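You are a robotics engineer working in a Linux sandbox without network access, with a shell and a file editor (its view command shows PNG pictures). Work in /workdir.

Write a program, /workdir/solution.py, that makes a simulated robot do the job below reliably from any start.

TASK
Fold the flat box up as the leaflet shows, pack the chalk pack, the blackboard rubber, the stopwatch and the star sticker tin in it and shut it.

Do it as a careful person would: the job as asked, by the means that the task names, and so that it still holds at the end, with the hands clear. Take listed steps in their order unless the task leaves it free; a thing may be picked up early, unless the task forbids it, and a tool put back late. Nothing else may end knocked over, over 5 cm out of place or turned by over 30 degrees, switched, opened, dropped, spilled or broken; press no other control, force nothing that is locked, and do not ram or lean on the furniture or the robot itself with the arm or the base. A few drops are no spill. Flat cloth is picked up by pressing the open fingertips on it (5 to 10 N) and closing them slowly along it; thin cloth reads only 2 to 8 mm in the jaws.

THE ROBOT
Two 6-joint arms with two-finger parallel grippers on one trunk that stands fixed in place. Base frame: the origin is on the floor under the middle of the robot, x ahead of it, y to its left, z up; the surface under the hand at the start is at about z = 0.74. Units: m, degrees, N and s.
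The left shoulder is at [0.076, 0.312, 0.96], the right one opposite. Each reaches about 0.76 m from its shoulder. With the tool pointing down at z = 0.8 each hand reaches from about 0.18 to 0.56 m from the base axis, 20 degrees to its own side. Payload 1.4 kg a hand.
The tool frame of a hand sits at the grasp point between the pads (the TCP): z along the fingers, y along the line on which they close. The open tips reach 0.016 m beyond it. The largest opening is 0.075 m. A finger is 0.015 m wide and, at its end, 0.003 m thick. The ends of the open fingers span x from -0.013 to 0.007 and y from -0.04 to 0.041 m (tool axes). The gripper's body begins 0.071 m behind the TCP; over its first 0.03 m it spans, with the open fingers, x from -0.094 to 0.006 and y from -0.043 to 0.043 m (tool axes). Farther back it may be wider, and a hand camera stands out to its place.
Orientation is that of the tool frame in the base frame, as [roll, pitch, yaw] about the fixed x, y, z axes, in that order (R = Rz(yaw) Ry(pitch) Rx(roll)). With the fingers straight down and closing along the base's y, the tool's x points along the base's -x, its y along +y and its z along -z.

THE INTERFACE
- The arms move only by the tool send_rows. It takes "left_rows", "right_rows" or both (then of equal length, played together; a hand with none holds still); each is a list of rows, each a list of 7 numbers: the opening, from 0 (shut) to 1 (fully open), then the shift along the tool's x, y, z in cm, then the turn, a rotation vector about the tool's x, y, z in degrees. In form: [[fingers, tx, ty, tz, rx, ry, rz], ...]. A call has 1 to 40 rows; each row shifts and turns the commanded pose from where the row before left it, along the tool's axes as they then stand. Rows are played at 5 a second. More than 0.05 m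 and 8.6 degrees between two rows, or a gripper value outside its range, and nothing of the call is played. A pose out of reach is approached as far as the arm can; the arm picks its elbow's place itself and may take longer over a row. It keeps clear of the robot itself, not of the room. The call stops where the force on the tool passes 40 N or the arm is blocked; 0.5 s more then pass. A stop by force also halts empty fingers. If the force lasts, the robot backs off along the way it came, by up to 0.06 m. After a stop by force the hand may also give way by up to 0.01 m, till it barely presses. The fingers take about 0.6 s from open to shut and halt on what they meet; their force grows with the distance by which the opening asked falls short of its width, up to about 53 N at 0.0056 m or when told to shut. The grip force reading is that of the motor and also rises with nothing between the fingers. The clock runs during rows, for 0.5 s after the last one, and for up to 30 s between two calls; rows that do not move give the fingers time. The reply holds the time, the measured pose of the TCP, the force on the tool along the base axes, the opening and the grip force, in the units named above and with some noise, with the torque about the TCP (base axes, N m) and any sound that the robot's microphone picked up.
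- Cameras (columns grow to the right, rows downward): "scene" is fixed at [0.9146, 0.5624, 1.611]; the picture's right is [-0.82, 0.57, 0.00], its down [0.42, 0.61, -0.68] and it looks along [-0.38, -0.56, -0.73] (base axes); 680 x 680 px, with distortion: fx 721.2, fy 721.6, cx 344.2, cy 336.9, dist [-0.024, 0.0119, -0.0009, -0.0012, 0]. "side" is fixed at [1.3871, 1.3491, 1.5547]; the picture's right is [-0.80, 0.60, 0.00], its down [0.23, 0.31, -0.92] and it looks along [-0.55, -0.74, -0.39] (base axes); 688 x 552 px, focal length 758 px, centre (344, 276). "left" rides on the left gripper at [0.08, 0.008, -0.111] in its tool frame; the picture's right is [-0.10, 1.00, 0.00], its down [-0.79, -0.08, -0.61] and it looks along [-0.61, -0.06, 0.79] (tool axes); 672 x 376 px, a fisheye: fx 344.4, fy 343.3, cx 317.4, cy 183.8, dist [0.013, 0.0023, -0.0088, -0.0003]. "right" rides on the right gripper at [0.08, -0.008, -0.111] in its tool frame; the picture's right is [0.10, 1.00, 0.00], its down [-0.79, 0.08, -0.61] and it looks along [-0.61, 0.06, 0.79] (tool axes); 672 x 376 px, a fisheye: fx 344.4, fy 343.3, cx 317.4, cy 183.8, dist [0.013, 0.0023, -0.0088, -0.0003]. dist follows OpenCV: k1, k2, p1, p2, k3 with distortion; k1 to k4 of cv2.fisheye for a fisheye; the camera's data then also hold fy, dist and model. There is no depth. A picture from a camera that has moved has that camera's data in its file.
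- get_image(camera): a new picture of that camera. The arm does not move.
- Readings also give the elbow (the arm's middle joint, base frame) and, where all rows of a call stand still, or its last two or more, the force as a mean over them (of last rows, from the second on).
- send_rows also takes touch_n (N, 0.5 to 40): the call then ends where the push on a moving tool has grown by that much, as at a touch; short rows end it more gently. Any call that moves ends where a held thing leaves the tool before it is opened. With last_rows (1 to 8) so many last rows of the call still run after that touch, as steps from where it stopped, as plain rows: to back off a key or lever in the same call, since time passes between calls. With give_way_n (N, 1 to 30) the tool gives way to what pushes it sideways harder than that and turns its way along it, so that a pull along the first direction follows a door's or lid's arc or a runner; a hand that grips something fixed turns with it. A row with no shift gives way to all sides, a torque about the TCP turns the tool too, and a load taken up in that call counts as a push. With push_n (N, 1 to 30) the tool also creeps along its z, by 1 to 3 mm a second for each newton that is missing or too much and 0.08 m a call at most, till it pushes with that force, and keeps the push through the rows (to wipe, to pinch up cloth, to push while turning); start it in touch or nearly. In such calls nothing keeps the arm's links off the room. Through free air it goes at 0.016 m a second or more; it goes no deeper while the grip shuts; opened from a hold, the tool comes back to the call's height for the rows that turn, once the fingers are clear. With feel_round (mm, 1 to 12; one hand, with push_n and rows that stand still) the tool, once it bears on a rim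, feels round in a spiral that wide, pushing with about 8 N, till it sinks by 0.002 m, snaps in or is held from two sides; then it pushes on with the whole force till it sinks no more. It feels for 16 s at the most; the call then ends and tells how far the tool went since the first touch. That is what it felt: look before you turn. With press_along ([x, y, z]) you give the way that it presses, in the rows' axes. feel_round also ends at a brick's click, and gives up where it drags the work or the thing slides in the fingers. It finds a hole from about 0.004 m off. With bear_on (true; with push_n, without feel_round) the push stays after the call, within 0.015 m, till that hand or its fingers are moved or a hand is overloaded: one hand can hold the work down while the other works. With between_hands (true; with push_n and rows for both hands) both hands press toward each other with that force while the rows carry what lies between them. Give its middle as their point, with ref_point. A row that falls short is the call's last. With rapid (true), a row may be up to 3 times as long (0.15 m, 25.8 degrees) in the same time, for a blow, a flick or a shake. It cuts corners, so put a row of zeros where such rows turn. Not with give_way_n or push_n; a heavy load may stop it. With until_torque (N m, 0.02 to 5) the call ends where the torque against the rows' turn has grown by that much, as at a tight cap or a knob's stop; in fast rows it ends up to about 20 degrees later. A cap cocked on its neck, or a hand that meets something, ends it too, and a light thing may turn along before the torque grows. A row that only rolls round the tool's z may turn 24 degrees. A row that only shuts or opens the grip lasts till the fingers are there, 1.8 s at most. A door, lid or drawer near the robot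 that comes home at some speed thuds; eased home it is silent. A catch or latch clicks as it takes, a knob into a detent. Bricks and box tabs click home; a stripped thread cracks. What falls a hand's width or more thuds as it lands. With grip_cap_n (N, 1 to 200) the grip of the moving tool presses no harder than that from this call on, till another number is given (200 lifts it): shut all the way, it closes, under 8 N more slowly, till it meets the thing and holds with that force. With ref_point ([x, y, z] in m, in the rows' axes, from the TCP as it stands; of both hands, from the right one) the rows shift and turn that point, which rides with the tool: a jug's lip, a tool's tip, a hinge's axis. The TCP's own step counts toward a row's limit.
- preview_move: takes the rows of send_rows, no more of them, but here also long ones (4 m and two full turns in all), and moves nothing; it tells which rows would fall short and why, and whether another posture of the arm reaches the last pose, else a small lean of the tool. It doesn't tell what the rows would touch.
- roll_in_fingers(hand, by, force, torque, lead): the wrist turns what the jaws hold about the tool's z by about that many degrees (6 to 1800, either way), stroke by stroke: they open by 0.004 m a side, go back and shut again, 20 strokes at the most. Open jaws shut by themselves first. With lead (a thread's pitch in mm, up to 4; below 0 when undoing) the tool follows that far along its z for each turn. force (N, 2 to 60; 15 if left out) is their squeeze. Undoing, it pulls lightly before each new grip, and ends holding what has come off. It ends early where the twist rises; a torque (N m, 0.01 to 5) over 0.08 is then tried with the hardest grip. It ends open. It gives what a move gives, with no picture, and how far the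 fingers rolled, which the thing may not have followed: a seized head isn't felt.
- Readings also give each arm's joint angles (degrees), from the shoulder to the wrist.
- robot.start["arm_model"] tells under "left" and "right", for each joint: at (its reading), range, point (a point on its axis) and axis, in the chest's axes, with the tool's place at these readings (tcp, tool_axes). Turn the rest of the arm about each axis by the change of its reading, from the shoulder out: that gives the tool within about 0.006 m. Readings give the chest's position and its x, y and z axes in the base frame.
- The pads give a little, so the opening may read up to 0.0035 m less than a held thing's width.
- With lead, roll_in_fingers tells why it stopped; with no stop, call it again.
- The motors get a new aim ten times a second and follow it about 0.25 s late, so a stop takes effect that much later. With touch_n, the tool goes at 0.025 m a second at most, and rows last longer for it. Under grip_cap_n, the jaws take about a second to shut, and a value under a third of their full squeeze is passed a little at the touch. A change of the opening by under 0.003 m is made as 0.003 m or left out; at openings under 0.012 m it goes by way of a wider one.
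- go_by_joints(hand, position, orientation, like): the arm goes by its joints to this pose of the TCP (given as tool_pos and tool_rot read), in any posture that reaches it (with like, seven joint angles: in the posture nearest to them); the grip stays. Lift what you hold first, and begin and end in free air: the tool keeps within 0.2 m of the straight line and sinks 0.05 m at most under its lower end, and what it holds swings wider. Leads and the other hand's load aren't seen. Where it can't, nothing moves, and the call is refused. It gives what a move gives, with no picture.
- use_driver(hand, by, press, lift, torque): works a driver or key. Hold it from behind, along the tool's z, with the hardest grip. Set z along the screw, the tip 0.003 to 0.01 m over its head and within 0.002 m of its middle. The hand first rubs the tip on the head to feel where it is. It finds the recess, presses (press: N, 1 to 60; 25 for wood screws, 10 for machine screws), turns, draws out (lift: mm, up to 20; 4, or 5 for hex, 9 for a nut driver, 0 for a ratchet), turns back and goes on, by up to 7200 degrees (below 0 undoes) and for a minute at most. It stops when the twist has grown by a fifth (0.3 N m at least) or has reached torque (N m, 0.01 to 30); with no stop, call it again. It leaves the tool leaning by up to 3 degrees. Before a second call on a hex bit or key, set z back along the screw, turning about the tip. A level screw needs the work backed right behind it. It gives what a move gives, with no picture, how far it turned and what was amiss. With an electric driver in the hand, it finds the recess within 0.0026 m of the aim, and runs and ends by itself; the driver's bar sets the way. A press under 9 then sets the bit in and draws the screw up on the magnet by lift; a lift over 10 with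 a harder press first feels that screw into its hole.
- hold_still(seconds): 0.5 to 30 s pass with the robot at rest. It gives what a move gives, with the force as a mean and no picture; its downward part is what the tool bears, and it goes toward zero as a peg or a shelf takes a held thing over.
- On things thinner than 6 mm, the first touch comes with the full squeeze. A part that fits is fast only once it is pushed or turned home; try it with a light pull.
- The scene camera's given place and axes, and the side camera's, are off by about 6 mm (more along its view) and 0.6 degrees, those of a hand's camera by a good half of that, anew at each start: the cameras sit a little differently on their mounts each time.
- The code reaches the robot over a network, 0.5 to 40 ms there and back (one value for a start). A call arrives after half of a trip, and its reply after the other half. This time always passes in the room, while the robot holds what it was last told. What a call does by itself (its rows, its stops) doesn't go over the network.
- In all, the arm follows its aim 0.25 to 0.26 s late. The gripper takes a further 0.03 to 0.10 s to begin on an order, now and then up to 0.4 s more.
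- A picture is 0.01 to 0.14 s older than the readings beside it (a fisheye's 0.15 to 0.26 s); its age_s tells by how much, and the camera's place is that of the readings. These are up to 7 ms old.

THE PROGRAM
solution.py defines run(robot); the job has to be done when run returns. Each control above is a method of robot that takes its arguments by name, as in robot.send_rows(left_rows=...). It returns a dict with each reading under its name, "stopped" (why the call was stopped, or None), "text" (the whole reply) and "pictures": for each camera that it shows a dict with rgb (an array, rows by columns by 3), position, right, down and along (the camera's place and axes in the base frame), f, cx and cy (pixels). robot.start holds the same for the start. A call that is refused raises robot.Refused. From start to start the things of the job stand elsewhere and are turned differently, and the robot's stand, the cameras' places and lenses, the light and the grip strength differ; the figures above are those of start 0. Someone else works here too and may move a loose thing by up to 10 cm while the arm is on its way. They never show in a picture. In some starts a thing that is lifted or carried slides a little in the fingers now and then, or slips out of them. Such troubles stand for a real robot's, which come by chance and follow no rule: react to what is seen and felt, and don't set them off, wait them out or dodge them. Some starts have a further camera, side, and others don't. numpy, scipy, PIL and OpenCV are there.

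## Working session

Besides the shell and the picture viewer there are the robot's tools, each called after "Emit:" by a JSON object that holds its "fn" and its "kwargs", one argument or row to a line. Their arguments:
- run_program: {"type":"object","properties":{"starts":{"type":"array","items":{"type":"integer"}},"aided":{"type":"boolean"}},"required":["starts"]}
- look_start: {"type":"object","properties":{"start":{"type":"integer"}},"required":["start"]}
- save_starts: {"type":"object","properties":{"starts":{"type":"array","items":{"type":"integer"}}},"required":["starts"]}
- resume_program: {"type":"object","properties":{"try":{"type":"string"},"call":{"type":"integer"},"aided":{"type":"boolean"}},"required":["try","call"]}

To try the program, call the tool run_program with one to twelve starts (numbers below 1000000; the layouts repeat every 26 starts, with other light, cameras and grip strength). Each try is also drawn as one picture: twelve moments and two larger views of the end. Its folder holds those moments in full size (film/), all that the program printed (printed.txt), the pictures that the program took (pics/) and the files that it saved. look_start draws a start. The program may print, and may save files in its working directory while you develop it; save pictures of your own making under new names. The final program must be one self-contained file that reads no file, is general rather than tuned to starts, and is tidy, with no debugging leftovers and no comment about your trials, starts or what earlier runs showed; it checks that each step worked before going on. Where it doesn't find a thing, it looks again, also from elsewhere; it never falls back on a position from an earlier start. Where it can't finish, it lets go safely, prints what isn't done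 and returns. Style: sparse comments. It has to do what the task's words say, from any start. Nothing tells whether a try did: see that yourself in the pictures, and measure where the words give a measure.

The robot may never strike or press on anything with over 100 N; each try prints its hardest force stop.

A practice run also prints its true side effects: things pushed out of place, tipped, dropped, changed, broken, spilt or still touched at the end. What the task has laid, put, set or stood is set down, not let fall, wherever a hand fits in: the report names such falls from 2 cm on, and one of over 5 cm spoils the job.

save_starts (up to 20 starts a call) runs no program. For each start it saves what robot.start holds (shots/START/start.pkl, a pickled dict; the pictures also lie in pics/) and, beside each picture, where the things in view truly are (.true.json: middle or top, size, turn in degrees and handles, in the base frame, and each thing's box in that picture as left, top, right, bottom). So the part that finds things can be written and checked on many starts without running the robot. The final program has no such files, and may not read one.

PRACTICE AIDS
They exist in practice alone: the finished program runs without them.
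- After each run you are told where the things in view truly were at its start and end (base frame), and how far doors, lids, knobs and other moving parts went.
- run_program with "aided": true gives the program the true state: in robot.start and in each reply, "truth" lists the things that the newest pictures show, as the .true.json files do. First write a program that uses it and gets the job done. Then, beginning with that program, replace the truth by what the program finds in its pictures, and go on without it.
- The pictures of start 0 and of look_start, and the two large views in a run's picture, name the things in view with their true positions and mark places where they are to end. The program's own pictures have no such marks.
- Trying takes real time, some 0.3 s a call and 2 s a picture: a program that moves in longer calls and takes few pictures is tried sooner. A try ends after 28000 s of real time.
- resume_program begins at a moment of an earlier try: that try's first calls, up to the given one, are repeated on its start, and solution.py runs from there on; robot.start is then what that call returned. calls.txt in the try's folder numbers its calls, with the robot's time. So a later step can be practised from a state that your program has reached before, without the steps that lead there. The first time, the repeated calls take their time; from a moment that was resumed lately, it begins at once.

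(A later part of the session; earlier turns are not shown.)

```bash
cd /workdir; ls
```

```text
a1.py
a2.py
a3.py
cal0.py
cal14.pkl
core.py
dev.py
devbot.py
e1.py
e2.py
e3.py
e4.py
e5.py
e6.py
e7.py
e8.py
e9.py
fit0.py
fit1.py
fit14.pkl
fitcol.py
kin0.py
lib0.py
lib1.py
mock.py
pics
plan.py
runs
scan1.py
scan2.py
scan3.py
sheet.py
shots
show.py
solution.py
start0
steps.py
tl.py
v
```

```bash
cd /workdir; cat core.py
```

```text
import heapq

import numpy as np
import cv2
from scipy import ndimage
from scipy.optimize import least_squares
from scipy.spatial.transform import Rotation

X, Y, Z = np.eye(3)
MM = 0.001


def turn(axis, degrees):
    return spin(np.asarray(axis, float) * np.radians(degrees))


def spin(v):
    return cv2.Rodrigues(np.asarray(v, float))[0]


def unspin(R):
    return Rotation.from_matrix(R).as_rotvec()


def unit(v):
    return v / np.linalg.norm(v, axis=-1, keepdims=True)


def heading(degrees):
    return np.array([np.cos(np.radians(degrees)), np.sin(np.radians(degrees)), 0])


def wrap(degrees, period=360):
    return (degrees + period / 2) % period - period / 2


def attitude(camera, lean=0, toward=0):
    """Fingers down, camera side at one azimuth, then the wrist leaning toward another."""
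    upright = np.column_stack([heading(camera), heading(camera - 90), -Z])
    return turn(heading(toward + 90), lean) @ upright


# ---------------------------------------------------------------- arm model

LOW = np.radians([-148, -88, 2, -88, 2, -118])
HIGH = np.radians([173, 118, 175, 88, 178, 118])
UPPER, FORE, CRANK = 0.264, np.hypot(0.245, 0.06), np.arctan2(0.06, 0.245)
WRIST = np.array([0.044, 0, 0.1663])
STIFFNESS = np.array([80, 80, 80, 20, 12, 12.0])
BACKLASH = np.radians([0.2, 0.7, 0.5, 0.3, 0.35, 0.35])
TIP = np.array([0, 0, 0.0145])
SPAN = 0.075


def forward(side, q):
    """TCP, tool axes, and a point on and the axis of each joint; side is 1 for the left arm."""
    q = np.moveaxis(q, -1, 0)[..., None]
    out = X * np.cos(q[0]) - side * Y * np.sin(q[0])
    across = Y * np.cos(q[0]) + side * X * np.sin(q[0])

    def link(pitch):
        return out * np.cos(pitch) - Z * np.sin(pitch)

    base = 0 * out + [0.06, 0.3 * side, 0.96]
    shoulder = base + 0.02 * out
    elbow = shoulder + UPPER * link(q[1] - np.pi / 2)
    knuckle = elbow + FORE * link(q[1] + q[2] - np.pi / 2 - CRANK)
    pitch = q[1] + q[2] + q[3] - np.pi / 2
    ahead, under = link(pitch), link(pitch + np.pi / 2)
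    wrist = knuckle + 0.074 * ahead
    z = ahead * np.sin(q[4]) - side * across * np.cos(q[4])
    y = across * np.sin(q[4]) + side * ahead * np.cos(q[4])
    c, s = np.cos(q[5]), -side * np.sin(q[5])
    R = np.stack([c * under + s * y, c * y - s * under, z], -1)
    points = np.stack([base, shoulder, elbow, knuckle, wrist, wrist], -2)
    axes = np.stack([0 * out - side * Z, across, across, across, -side * under, -side * z], -2)
    return wrist + R @ WRIST, R, points, axes


def inverse(side, p, R):
    """Joint angles and the margin in degrees to the nearest limit, for any stack of poses."""
    d = p - R @ WRIST - [0.06, 0.3 * side, 0.96]
    azimuth = np.arctan2(d[..., 1], d[..., 0])
    out = np.stack([np.cos(azimuth), np.sin(azimuth), 0 * azimuth], -1)
    across = np.stack([-out[..., 1], out[..., 0], 0 * azimuth], -1)
    x, z = R[..., 0], R[..., 2]
    pitch = np.arctan2(-z[..., 2], (z * out).sum(-1))
    r = np.hypot(d[..., 0], d[..., 1]) - 0.02 - 0.074 * np.cos(pitch)
    h = d[..., 2] + 0.074 * np.sin(pitch)
    cosine = (r * r + h * h - UPPER ** 2 - FORE ** 2) / (2 * UPPER * FORE)
    bend = np.arccos(np.clip(cosine, -1, 1))
    lift = np.arctan2(r, h) - np.arctan2(FORE * np.sin(bend), UPPER + FORE * np.cos(bend))
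    under = -out * np.sin(pitch)[..., None] - Z * np.cos(pitch)[..., None]
    roll = np.arctan2((np.cross(z, under) * x).sum(-1), (under * x).sum(-1))
    q = np.stack([-side * azimuth, lift, bend + CRANK, pitch + np.pi / 2 - lift - bend - CRANK,
                  np.arccos(np.clip(-side * (z * across).sum(-1), -1, 1)), -side * roll], -1)
    margin = np.degrees(np.minimum(q - LOW, HIGH - q).min(-1))
    stretch = np.where(cosine < 1, np.degrees(bend) - 20, -20 - 200 * (cosine - 1))
    return q, np.minimum(margin, stretch)


def push_torques(side, q, point, force):
    _, _, points, axes = forward(side, q)
    return (np.cross(point[..., None, :] - points, force[..., None, :]) * axes).sum(-1)


def weight_torques(side, q):
    p, R, points, axes = forward(side, q)
    centres = np.concatenate([(points[..., 1:5, :] + points[..., 2:, :]) / 2, (p + R @ [-0.04, 0, -0.09])[..., None, :]], -2)
    levers = (np.cross(centres[..., None, :, :] - points[..., None, :], -Z) * axes[..., None, :]).sum(-1)
    return np.triu(levers, -1) @ (9.81 * np.array([1.3, 1.0, 0.45, 0.4, 0.8]))


class Aim:
    """Where the tool's point `at` is to be, with the opening and the force to push with."""

    def __init__(self, p, R, width=0.0, force=(0, 0, 0), at=TIP):
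        self.p, self.R, self.width = np.array(p, float), R, width
        self.force, self.at = np.array(force, float), np.array(at, float)

    @property
    def tcp(self):
        return self.p - self.R @ self.at

    def but(self, by=(0, 0, 0), **changes):
        fields = dict(vars(self), **changes)
        return Aim(**dict(fields, p=fields['p'] + np.asarray(by)))

    def toward(self, goal, step, degrees):
        start = self.tcp + self.R @ goal.at
        w = unspin(self.R.T @ goal.R)
        n = int(np.ceil(max(np.linalg.norm(goal.p - start) / step, np.degrees(np.linalg.norm(w)) / degrees,
                            np.linalg.norm(goal.force - self.force) / 6, 0.5)))
        return [Aim(start + (goal.p - start) * t, self.R @ spin(w * t), self.width + (goal.width - self.width) * t,
                    self.force + (goal.force - self.force) * t, goal.at) for t in np.arange(1, n + 1) / n]


class Arm:
    def __init__(self, bot, name):
        self.bot, self.name = bot, name
        self.side = 1 if name == 'left' else -1
        self.errors = np.zeros(18)
        self.adopt(self.width)

    def read(self, key):
        return np.array(self.bot.reply[f'{self.name}_{key}'])

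    @property
    def width(self):
        return float(self.read('grip_width'))

    def read_pose(self):
        return self.read('tool_pos'), Rotation.from_euler('xyz', self.read('tool_rot'), degrees=True).as_matrix()

    def joints(self):
        return inverse(self.side, *self.read_pose())[0]

    def offsets(self, q):
        return self.errors[:6] + self.errors[12:] * weight_torques(self.side, q)

    def pose(self):
        q = self.joints()
        return forward(self.side, q + self.offsets(q))[:2]

    def tip(self, at=TIP):
        p, R = self.pose()
        return p + R @ at

    def adopt(self, width):
        """Take the measured pose as the commanded one, as the robot does after a stop."""
        self.q, self.slack, self.bias = self.joints(), np.zeros(6), np.zeros(6)
        self.command = self.read_pose()
        self.aim = Aim(self.tip(), self.pose()[1], width)

    def motor_joints(self, q):
        return q - self.offsets(q - self.errors[:6])

    def command_for(self, aim):
        true = inverse(self.side, aim.tcp, aim.R)[0]
        q = self.motor_joints(true)
        self.slack = np.clip(self.slack + (q - self.q) / np.radians(0.25), -1, 1)
        self.q, self.aim = q, aim
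        torques = push_torques(self.side, true, aim.p, aim.force)
        return forward(self.side, q + self.slack * BACKLASH + self.bias + torques / STIFFNESS)[:2]

    def trace(self, aims, step, degrees):
        path = [self.aim]
        for aim in aims:
            path += path[-1].toward(aim, step, degrees)
        return path[1:]

    def move(self, *aims, **options):
        return self.bot.move({self: aims}, **options)

    def follow(self, *aims, stride=2, most=8, **options):
        """Move in short calls, leaning against whatever holds the soft joints back, by up to `most` N."""
        cap = most * np.array([0.5, 0.5, 0.4, 0.25, 0.18, 0.06]) / STIFFNESS
        for i in range(0, len(aims), stride):
            if not self.move(*aims[i:i + stride], **options):
                return False
            self.bias = np.clip(self.bias + 0.7 * (self.q - self.joints()), -cap, cap)
        return True

    def relax(self):
        self.bias = np.zeros(6)

    def jump(self, aim):
        q = self.motor_joints(inverse(self.side, aim.tcp, aim.R)[0])
        p, R = forward(self.side, q)[:2]
        self.bot.call('go_by_joints', hand=self.name, position=p.tolist(),
                      orientation=Rotation.from_matrix(R).as_euler('xyz', degrees=True).tolist(),
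                      like=np.insert(np.degrees(q), 2, 0).tolist())
        self.q, self.slack, self.command = q, np.zeros(6), (p, R)
        self.aim = aim.but(width=self.aim.width, force=np.zeros(3))


class Bot:
    def __init__(self, robot):
        self.robot, self.reply = robot, robot.start
        self.left, self.right = Arm(self, 'left'), Arm(self, 'right')

    def call(self, control, **arguments):
        reply = getattr(self.robot, control)(**arguments)
        if 'left_tool_pos' in reply:
            self.reply = reply
        return reply

    def wait(self, seconds):
        while seconds >= 0.5:
            self.call('hold_still', seconds=float(min(seconds, 30)))
            seconds -= 30

    def rows(self, paths):
        rows = {arm: [] for arm in paths}
        for i in range(max(map(len, paths.values()))):
            goals = {arm: arm.command_for(path[min(i, len(path) - 1)]) for arm, path in paths.items()}
            steps = {arm: (p - arm.command[0], unspin(arm.command[1].T @ R)) for arm, (p, R) in goals.items()}
            n = int(np.ceil(max(max(np.linalg.norm(d) / 0.048, np.linalg.norm(w) / 0.145, 1) for d, w in steps.values())))
            for arm, (d, w) in steps.items():
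                for _ in range(n):
                    p, R = arm.command
                    grip = float(np.clip(arm.aim.width / SPAN, 0, 1))
                    rows[arm].append([grip, *(100 * R.T @ d / n).tolist(), *np.degrees(w / n).tolist()])
                    arm.command = p + d / n, R @ spin(w / n)
        return rows

    def move(self, aims, step=0.02, degrees=6, **options):
        rows = self.rows({arm: arm.trace(path, step, degrees) for arm, path in aims.items()})
        for i in range(0, max(map(len, rows.values())), 40):
            part = {f'{arm.name}_rows': r[i:i + 40] for arm, r in rows.items()}
            self.check(part)
            if self.call('send_rows', **part, **options)['stopped']:
                for arm in rows:
                    arm.adopt(arm.aim.width)
                return False
        return True
```

```bash
cd /workdir; cat plan.py devbot.py
```

```text
# ---------------------------------------------------------------- the box

TABLE = 0.74


def _panels():
    panels = {
        'base': (None, None, 0, (-101.5, 101.5, -86.5, 86.5)),
        'front': ('base', -Y, 86.5, (-101.5, 101.5, -135.6, -86.5)),
        'top': ('front', -Y, 135.6, (-98.5, 98.5, -142.4, -135.6)),
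        'inner': ('top', -Y, 142.4, (-98.5, 98.5, -190.5, -142.4)),
        'back': ('base', Y, 86.5, (-101.5, 101.5, 86.5, 136.1)),
        'lid': ('back', Y, 136.1, (-97.5, 97.5, 136.1, 298.5)),
        'tuck': ('lid', Y, 298.5, (-92, 92, 298.5, 338.5)),
    }
    for s, side in ((-1, 'left'), (1, 'right')):
        def span(a, b):
            return tuple(sorted((s * a, s * b)))
        panels[f'{side} side'] = ('base', s * X, 101.5, span(101.5, 150.8) + (-83.2, 83.2))
        panels[f'{side} front ear'] = (f'{side} side', -Y, 83.2, span(104.5, 150) + (-142, -83.2))
        panels[f'{side} back ear'] = (f'{side} side', Y, 83.2, span(104.5, 150) + (83.2, 138))
        panels[f'{side} wing'] = ('lid', s * X, 97.5, span(97.5, 137.8) + (150, 285))
    return panels


PANELS = _panels()  # parent, way out from the crease, the crease's distance, extent in the flat blank (mm)
MID = 1.4


class Box:
    """The blank's pose and its folds. Points are given in mm as they lie in the flat blank."""

    def __init__(self, origin, yaw, angles=None):
        self.origin, self.yaw = np.array(origin, float), yaw
        self.angles = dict(angles or dict.fromkeys(PANELS, 0.0))
        self.R = turn(Z, yaw)
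        self.frames = {'base': (self.R, self.origin)}

    def folded(self, angles):
        return Box(self.origin, self.yaw, {**self.angles, **angles})

    def frame(self, name):
        if name not in self.frames:
            parent, out, distance, _ = PANELS[name]
            R, t = self.frame(parent)
            crease = (out * distance + MID * Z) * MM
            fold = turn(np.cross(out, Z), self.angles[name])
            self.frames[name] = R @ fold, t + R @ (crease - fold @ crease)
        return self.frames[name]

    def point(self, p, name='base'):
        R, t = self.frame(name)
        return t + np.asarray(p, float) @ R.T * MM

    def local(self, p, name='base'):
        R, t = self.frame(name)
        return (p - t) @ R / MM

    def aim(self, p, R, width=0, force=(0, 0, 0), name='base', at=TIP):
        axes = self.frame(name)[0]
        return Aim(self.point(p, name), axes @ R, width * MM, axes @ np.asarray(force, float), at)

    def distance(self, points, skip=()):
        nearest = np.full(points.shape[:-1], 1e3)
        for name, (_, _, _, (x0, x1, y0, y1)) in PANELS.items():
            if name not in skip and self.frame(name)[0][2, 2] < 0.99:
                p = self.local(points, name)
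                nearest = np.minimum(nearest, np.linalg.norm(p - np.clip(p, [x0, y0, 0], [x1, y1, 3]), axis=-1))
        return nearest * MM


# ---------------------------------------------------------------- room to move

FINGER_BALLS = np.array([[0, 3, 8, 6], [-8, 5, -15, 12], [-12, 12, -40, 14], [-42, 12, -42, 14], [-76, 11, -58, 16]]) * MM
HAND_BALLS = np.array([[-72, 22, -78, 25], [-72, -22, -78, 25], [-18, 22, -78, 25], [-18, -22, -78, 25],
                       [-44, 0, -120, 33], [85, 0, -122, 22], [40, 0, -115, 14], [-44, 0, -166, 37]]) * MM
RADII = np.r_[FINGER_BALLS[:, 3], FINGER_BALLS[:, 3], HAND_BALLS[:, 3], 0.035, 0.03, 0.045, 0.03, 0.034, 0.038, 0.045]
FINGERS = slice(0, 10)
BEHIND_FINGERS = slice(10, None)
HAND = slice(0, 20)


def arm_balls(side, q, width):
    p, R, joints, axes = forward(side, q)
    finger = FINGER_BALLS[:, :3] + width[..., None, None] / 2 * Y
    hand = np.concatenate([finger, finger * [1, -1, 1], HAND_BALLS[:, :3] + 0 * p[..., None, :]], -2)
    elbow, knuckle, wrist = (joints[..., [j], :] for j in (2, 3, 4))
    motor = side * axes[..., [4], :]
    links = [wrist + 0.069 * motor, (wrist + knuckle) / 2 + 0.062 * motor]
    links += [knuckle + (elbow - knuckle) * t for t in (0, 0.25, 0.5, 0.75, 1)]
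    return np.concatenate([p[..., None, :] + hand @ np.swapaxes(R, -1, -2), *links], -2)


class Sweep:
    """An arm at many aims, as balls. The robot guards itself by the commanded pose, so that one is kept too."""

    def __init__(self, arm, aims):
        p, tcp, R, width, force = (np.array([getattr(aim, name) for aim in aims])
                                   for name in ('p', 'tcp', 'R', 'width', 'force'))
        q, margin = inverse(arm.side, tcp, R)
        commanded = arm.motor_joints(q) + push_torques(arm.side, q, p, force) / STIFFNESS
        self.balls, self.commanded = arm_balls(arm.side, q, width), arm_balls(arm.side, commanded, width)
        x, y, z = np.moveaxis(self.commanded[:, HAND], -1, 0)
        beam = np.hypot(np.maximum(x - 0.164, 0), np.maximum(z - 0.852, 0))
        post = np.hypot(np.maximum(np.hypot(x - 0.06, np.abs(y) - 0.3) - 0.052, 0), np.maximum(z - 0.99, 0))
        body = (np.minimum(beam, post) - RADII[HAND]).min(-1) - 0.005
        table = (self.balls[..., 2] - RADII)[:, BEHIND_FINGERS].min(-1) - TABLE
        limits = np.degrees(np.minimum(commanded - LOW, HIGH - commanded).min(-1))
        joints = np.min([margin + 8, limits, 152 - np.degrees(commanded[:, 2])], 0) * 0.002
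        self.room = np.min([body, table, joints], 0)

    def gap_to(self, other):
        ours, theirs = self.commanded, other.commanded.reshape(-1, 3)
        squares = (ours ** 2).sum(-1)[..., None] + (theirs ** 2).sum(-1) - 2 * ours @ theirs.T
        return ((np.sqrt(np.maximum(squares, 0)) - np.tile(RADII, len(other.room))).min(-1) - RADII).min(-1)

    def gap_from(self, obstacle, part=HAND, **options):
        return (obstacle.distance(self.balls[:, part], **options) - RADII[part]).min(-1)


class GiveUp(Exception):
    pass


def joint_line(arm, start, goal):
    q0, q1 = (inverse(arm.side, aim.tcp, aim.R)[0] for aim in (start, goal))
    n = int(np.degrees(np.abs(q1 - q0) * [1.4, 1.4, 1.4, 1, 1, 1]).max() / 7) + 1
    p, R = forward(arm.side, q0 + (q1 - q0) * np.linspace(0, 1, n + 1)[:, None])[:2]
    return [Aim(*pose, goal.width, at=np.zeros(3)) for pose in zip(p, R)]


def parking(arm):
    base = np.array([0.06, 0.3 * arm.side, 0])
    turns = -arm.side * np.array([-25, 5, 35, 60])
    return [Aim(base + reach * heading(a) + 0.93 * Z, attitude(a + 180, 20, a + 180), arm.aim.width)
            for a, reach in zip(turns, (0.31, 0.31, 0.33, 0.38))]


def travel(bot, goals, obstacles):
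    """Take one or both hands to their goals through free air; the other one steps aside if it has to."""
    arms = bot.left, bot.right
    stops = [[arm.aim, goals.get(arm, arm.aim)] + parking(arm) for arm in arms]
    for arm, own in zip(arms, stops):
        own += [aim.but(Z * (0.93 - aim.p[2])) for aim in own[:2] if aim.p[2] < 0.9]
    still = [[Sweep(arm, [aim]) for aim in own] for arm, own in zip(arms, stops)]
    lines = {}

    def cost(k, a, b, other):
        if (k, a, b) not in lines:
            line = joint_line(arms[k], stops[k][a], stops[k][b])
            sweep = Sweep(arms[k], line)
            room = np.min([sweep.room + 0.015, sweep.balls[:, FINGERS, 2].min(-1) - TABLE - 0.02]
                          + [sweep.gap_from(thing) for thing in obstacles], 0)
            lines[k, a, b] = line, sweep, room
        line, sweep, room = lines[k, a, b]
        room = np.minimum(room, sweep.gap_to(still[1 - k][other]))
        need = min([0.015] + [room[end] - 0.003 for end, stop in ((0, a), (-1, b)) if stop < 2])
        return 4 + len(line) + 1e4 * max(0, need - room.min())

    queue, seen = [(0, (0, 0), [])], set()
    while True:
        total, state, legs = heapq.heappop(queue)
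        if all(at == 1 or arm not in goals for arm, at in zip(arms, state)):
            break
        if state not in seen:
            seen.add(state)
            for k in (0, 1):
                for b in range(1, len(stops[k])):
                    after = (b, state[1]) if k == 0 else (state[0], b)
                    if after not in seen:
                        heapq.heappush(queue, (total + cost(k, state[k], b, state[1 - k]), after, legs + [(k, state[k], b)]))
    if total > 300:
        raise GiveUp('no free way for the arms')
    for k, a, b in legs:
        if not arms[k].move(*lines[k, a, b][0][1:], step=0.045, degrees=8):
            raise GiveUp('an arm met something on its way')
        arms[k].aim = stops[k][b].but(force=np.zeros(3))

import pickle
SHORT={'left side':'Ls','right side':'Rs','left front ear':'LF','right front ear':'RF','left back ear':'LB','right back ear':'RB','front wall':'F','wall top':'T','inner wall':'I','back wall':'B','lid':'lid','lid flap':'tuck','left lid wing':'Lw','right lid wing':'Rw'}
NAME={'front wall':'front','wall top':'top','inner wall':'inner','back wall':'back','lid flap':'tuck','left lid wing':'left wing','right lid wing':'right wing'}
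I=lambda v:'('+','.join('%d'%round(x) for x in v)+')'
class Dev(Bot):
    def __init__(s,robot,n,base=0,run=None):
        s.n=base;s.states={};s.log=[];s.angles={};s.robot=robot
        s.reply=robot.start if 'left_tool_pos' in robot.start else robot.hold_still(seconds=.5)
        s.note(s.reply)
        s.left,s.right=Arm(s,'left'),Arm(s,'right')
        cal=pickle.load(open(f'/workdir/cal{n}.pkl','rb'))
        for a in(s.left,s.right): a.errors=cal[a.name];a.adopt(a.width if a.width>.004 else 0)
        s.locate()
        if run and not hasattr(robot,'st'):
            s.states={k:v for k,v in pickle.load(open(f'/workdir/runs/{run}/state.pkl','rb')).items() if k<=base}
            for a,(c,aim,q,sl) in zip((s.left,s.right),s.states[base]): a.command,a.aim,a.q,a.slack=c,Aim(**aim),q,sl
    def keep(s):
        if hasattr(s,'left'): s.states[s.n]=[(a.command,vars(a.aim),a.q,a.slack) for a in(s.left,s.right)]
    def note(s,r):
        s.truth={x['name']:x for x in r.get('truth',[])}
        if 'flat box' in s.truth: s.tbox=s.truth['flat box']
    def call(s,control,**kw):
        r=Bot.call(s,control,**kw);s.n+=control!='preview_move' or PREVIEW_COUNTS
        if r.get('truth'): s.note(r)
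        if r.get('stopped'): print('  stopped',s.n,r['stopped'])
        return r
    def check(s,part):
        t=s.call('preview_move',**part)['text']
        if 'short' in t: raise Exception(('SHORT',s.n,t[t.index('('):][:110],t[:40]))
    def locate(s):
        t=s.truth;s.o=np.array(s.tbox['centre']);s.o[2]=.74;s.yaw=s.tbox['yaw']
        if 'flat box back wall' in t and 'flat box front wall' in t:
            d=np.array(t['flat box back wall']['pivot'])-t['flat box front wall']['pivot'];s.yaw=np.degrees(np.arctan2(d[1],d[0]))-90
        s.B=turn(Z,s.yaw)
        s.box=Box(s.o,s.yaw,s.box.angles if hasattr(s,'box') else None).folded({NAME.get(k,k):t['flat box '+k]['now'] for k in SHORT if 'flat box '+k in t and not hasattr(s.robot,'st')})
    def A(s,p,R,w=0,F=(0,0,0),side=0):
        at=TIP if side==0 else TIP+Y*side*w/2000
        return Aim(s.o+s.B@np.array(p,float)/1000,s.B@R,w/1000,s.B@np.array(F,float),at)
    def inbox(s,p): return 1000*s.B.T@(p-s.o)
    def ang(s,k):
        k={v:n for n,v in SHORT.items()}[k];return s.truth.get('flat box '+k,{'now':np.nan})['now']
    def st(s,tag='',*arms):
        s.keep();t=s.truth;out=f"{tag} #{s.n} t{s.reply['time_s']:.0f}"
        if 'flat box' in t: out+=f" box{I(s.inbox(np.array(t['flat box']['centre'])))} {wrap(t['flat box']['yaw']-s.yaw):.0f} t{t['flat box']['tilt']}"
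        out+=' '+' '.join(f"{v}={t['flat box '+k]['now']:.0f}" for k,v in SHORT.items() if 'flat box '+k in t and abs(t['flat box '+k]['now'])>1.6)
        for h in arms: out+=f" |{h.name[0]} {I(s.inbox(h.tip(h.aim.at)))} e{I(1000*s.B.T@(h.tip(h.aim.at)-h.aim.p))} F{I(s.B.T@h.read('ft_force'))} w{1000*h.width:.0f}"
        print(out)
    def pic(s,cam,tag=''):
        p=s.call('get_image',camera=cam)['pictures'][cam]
        s.log.append(dict(n=s.n,cam=cam,pic=p,truth=s.truth,tag=tag,read={k:v for k,v in s.reply.items() if k not in('pictures','truth','text')}))
        return p
    def dump(s): pickle.dump(s.log,open('log.pkl','wb'));pickle.dump(s.states,open('state.pkl','wb'))
PREVIEW_COUNTS=True
```

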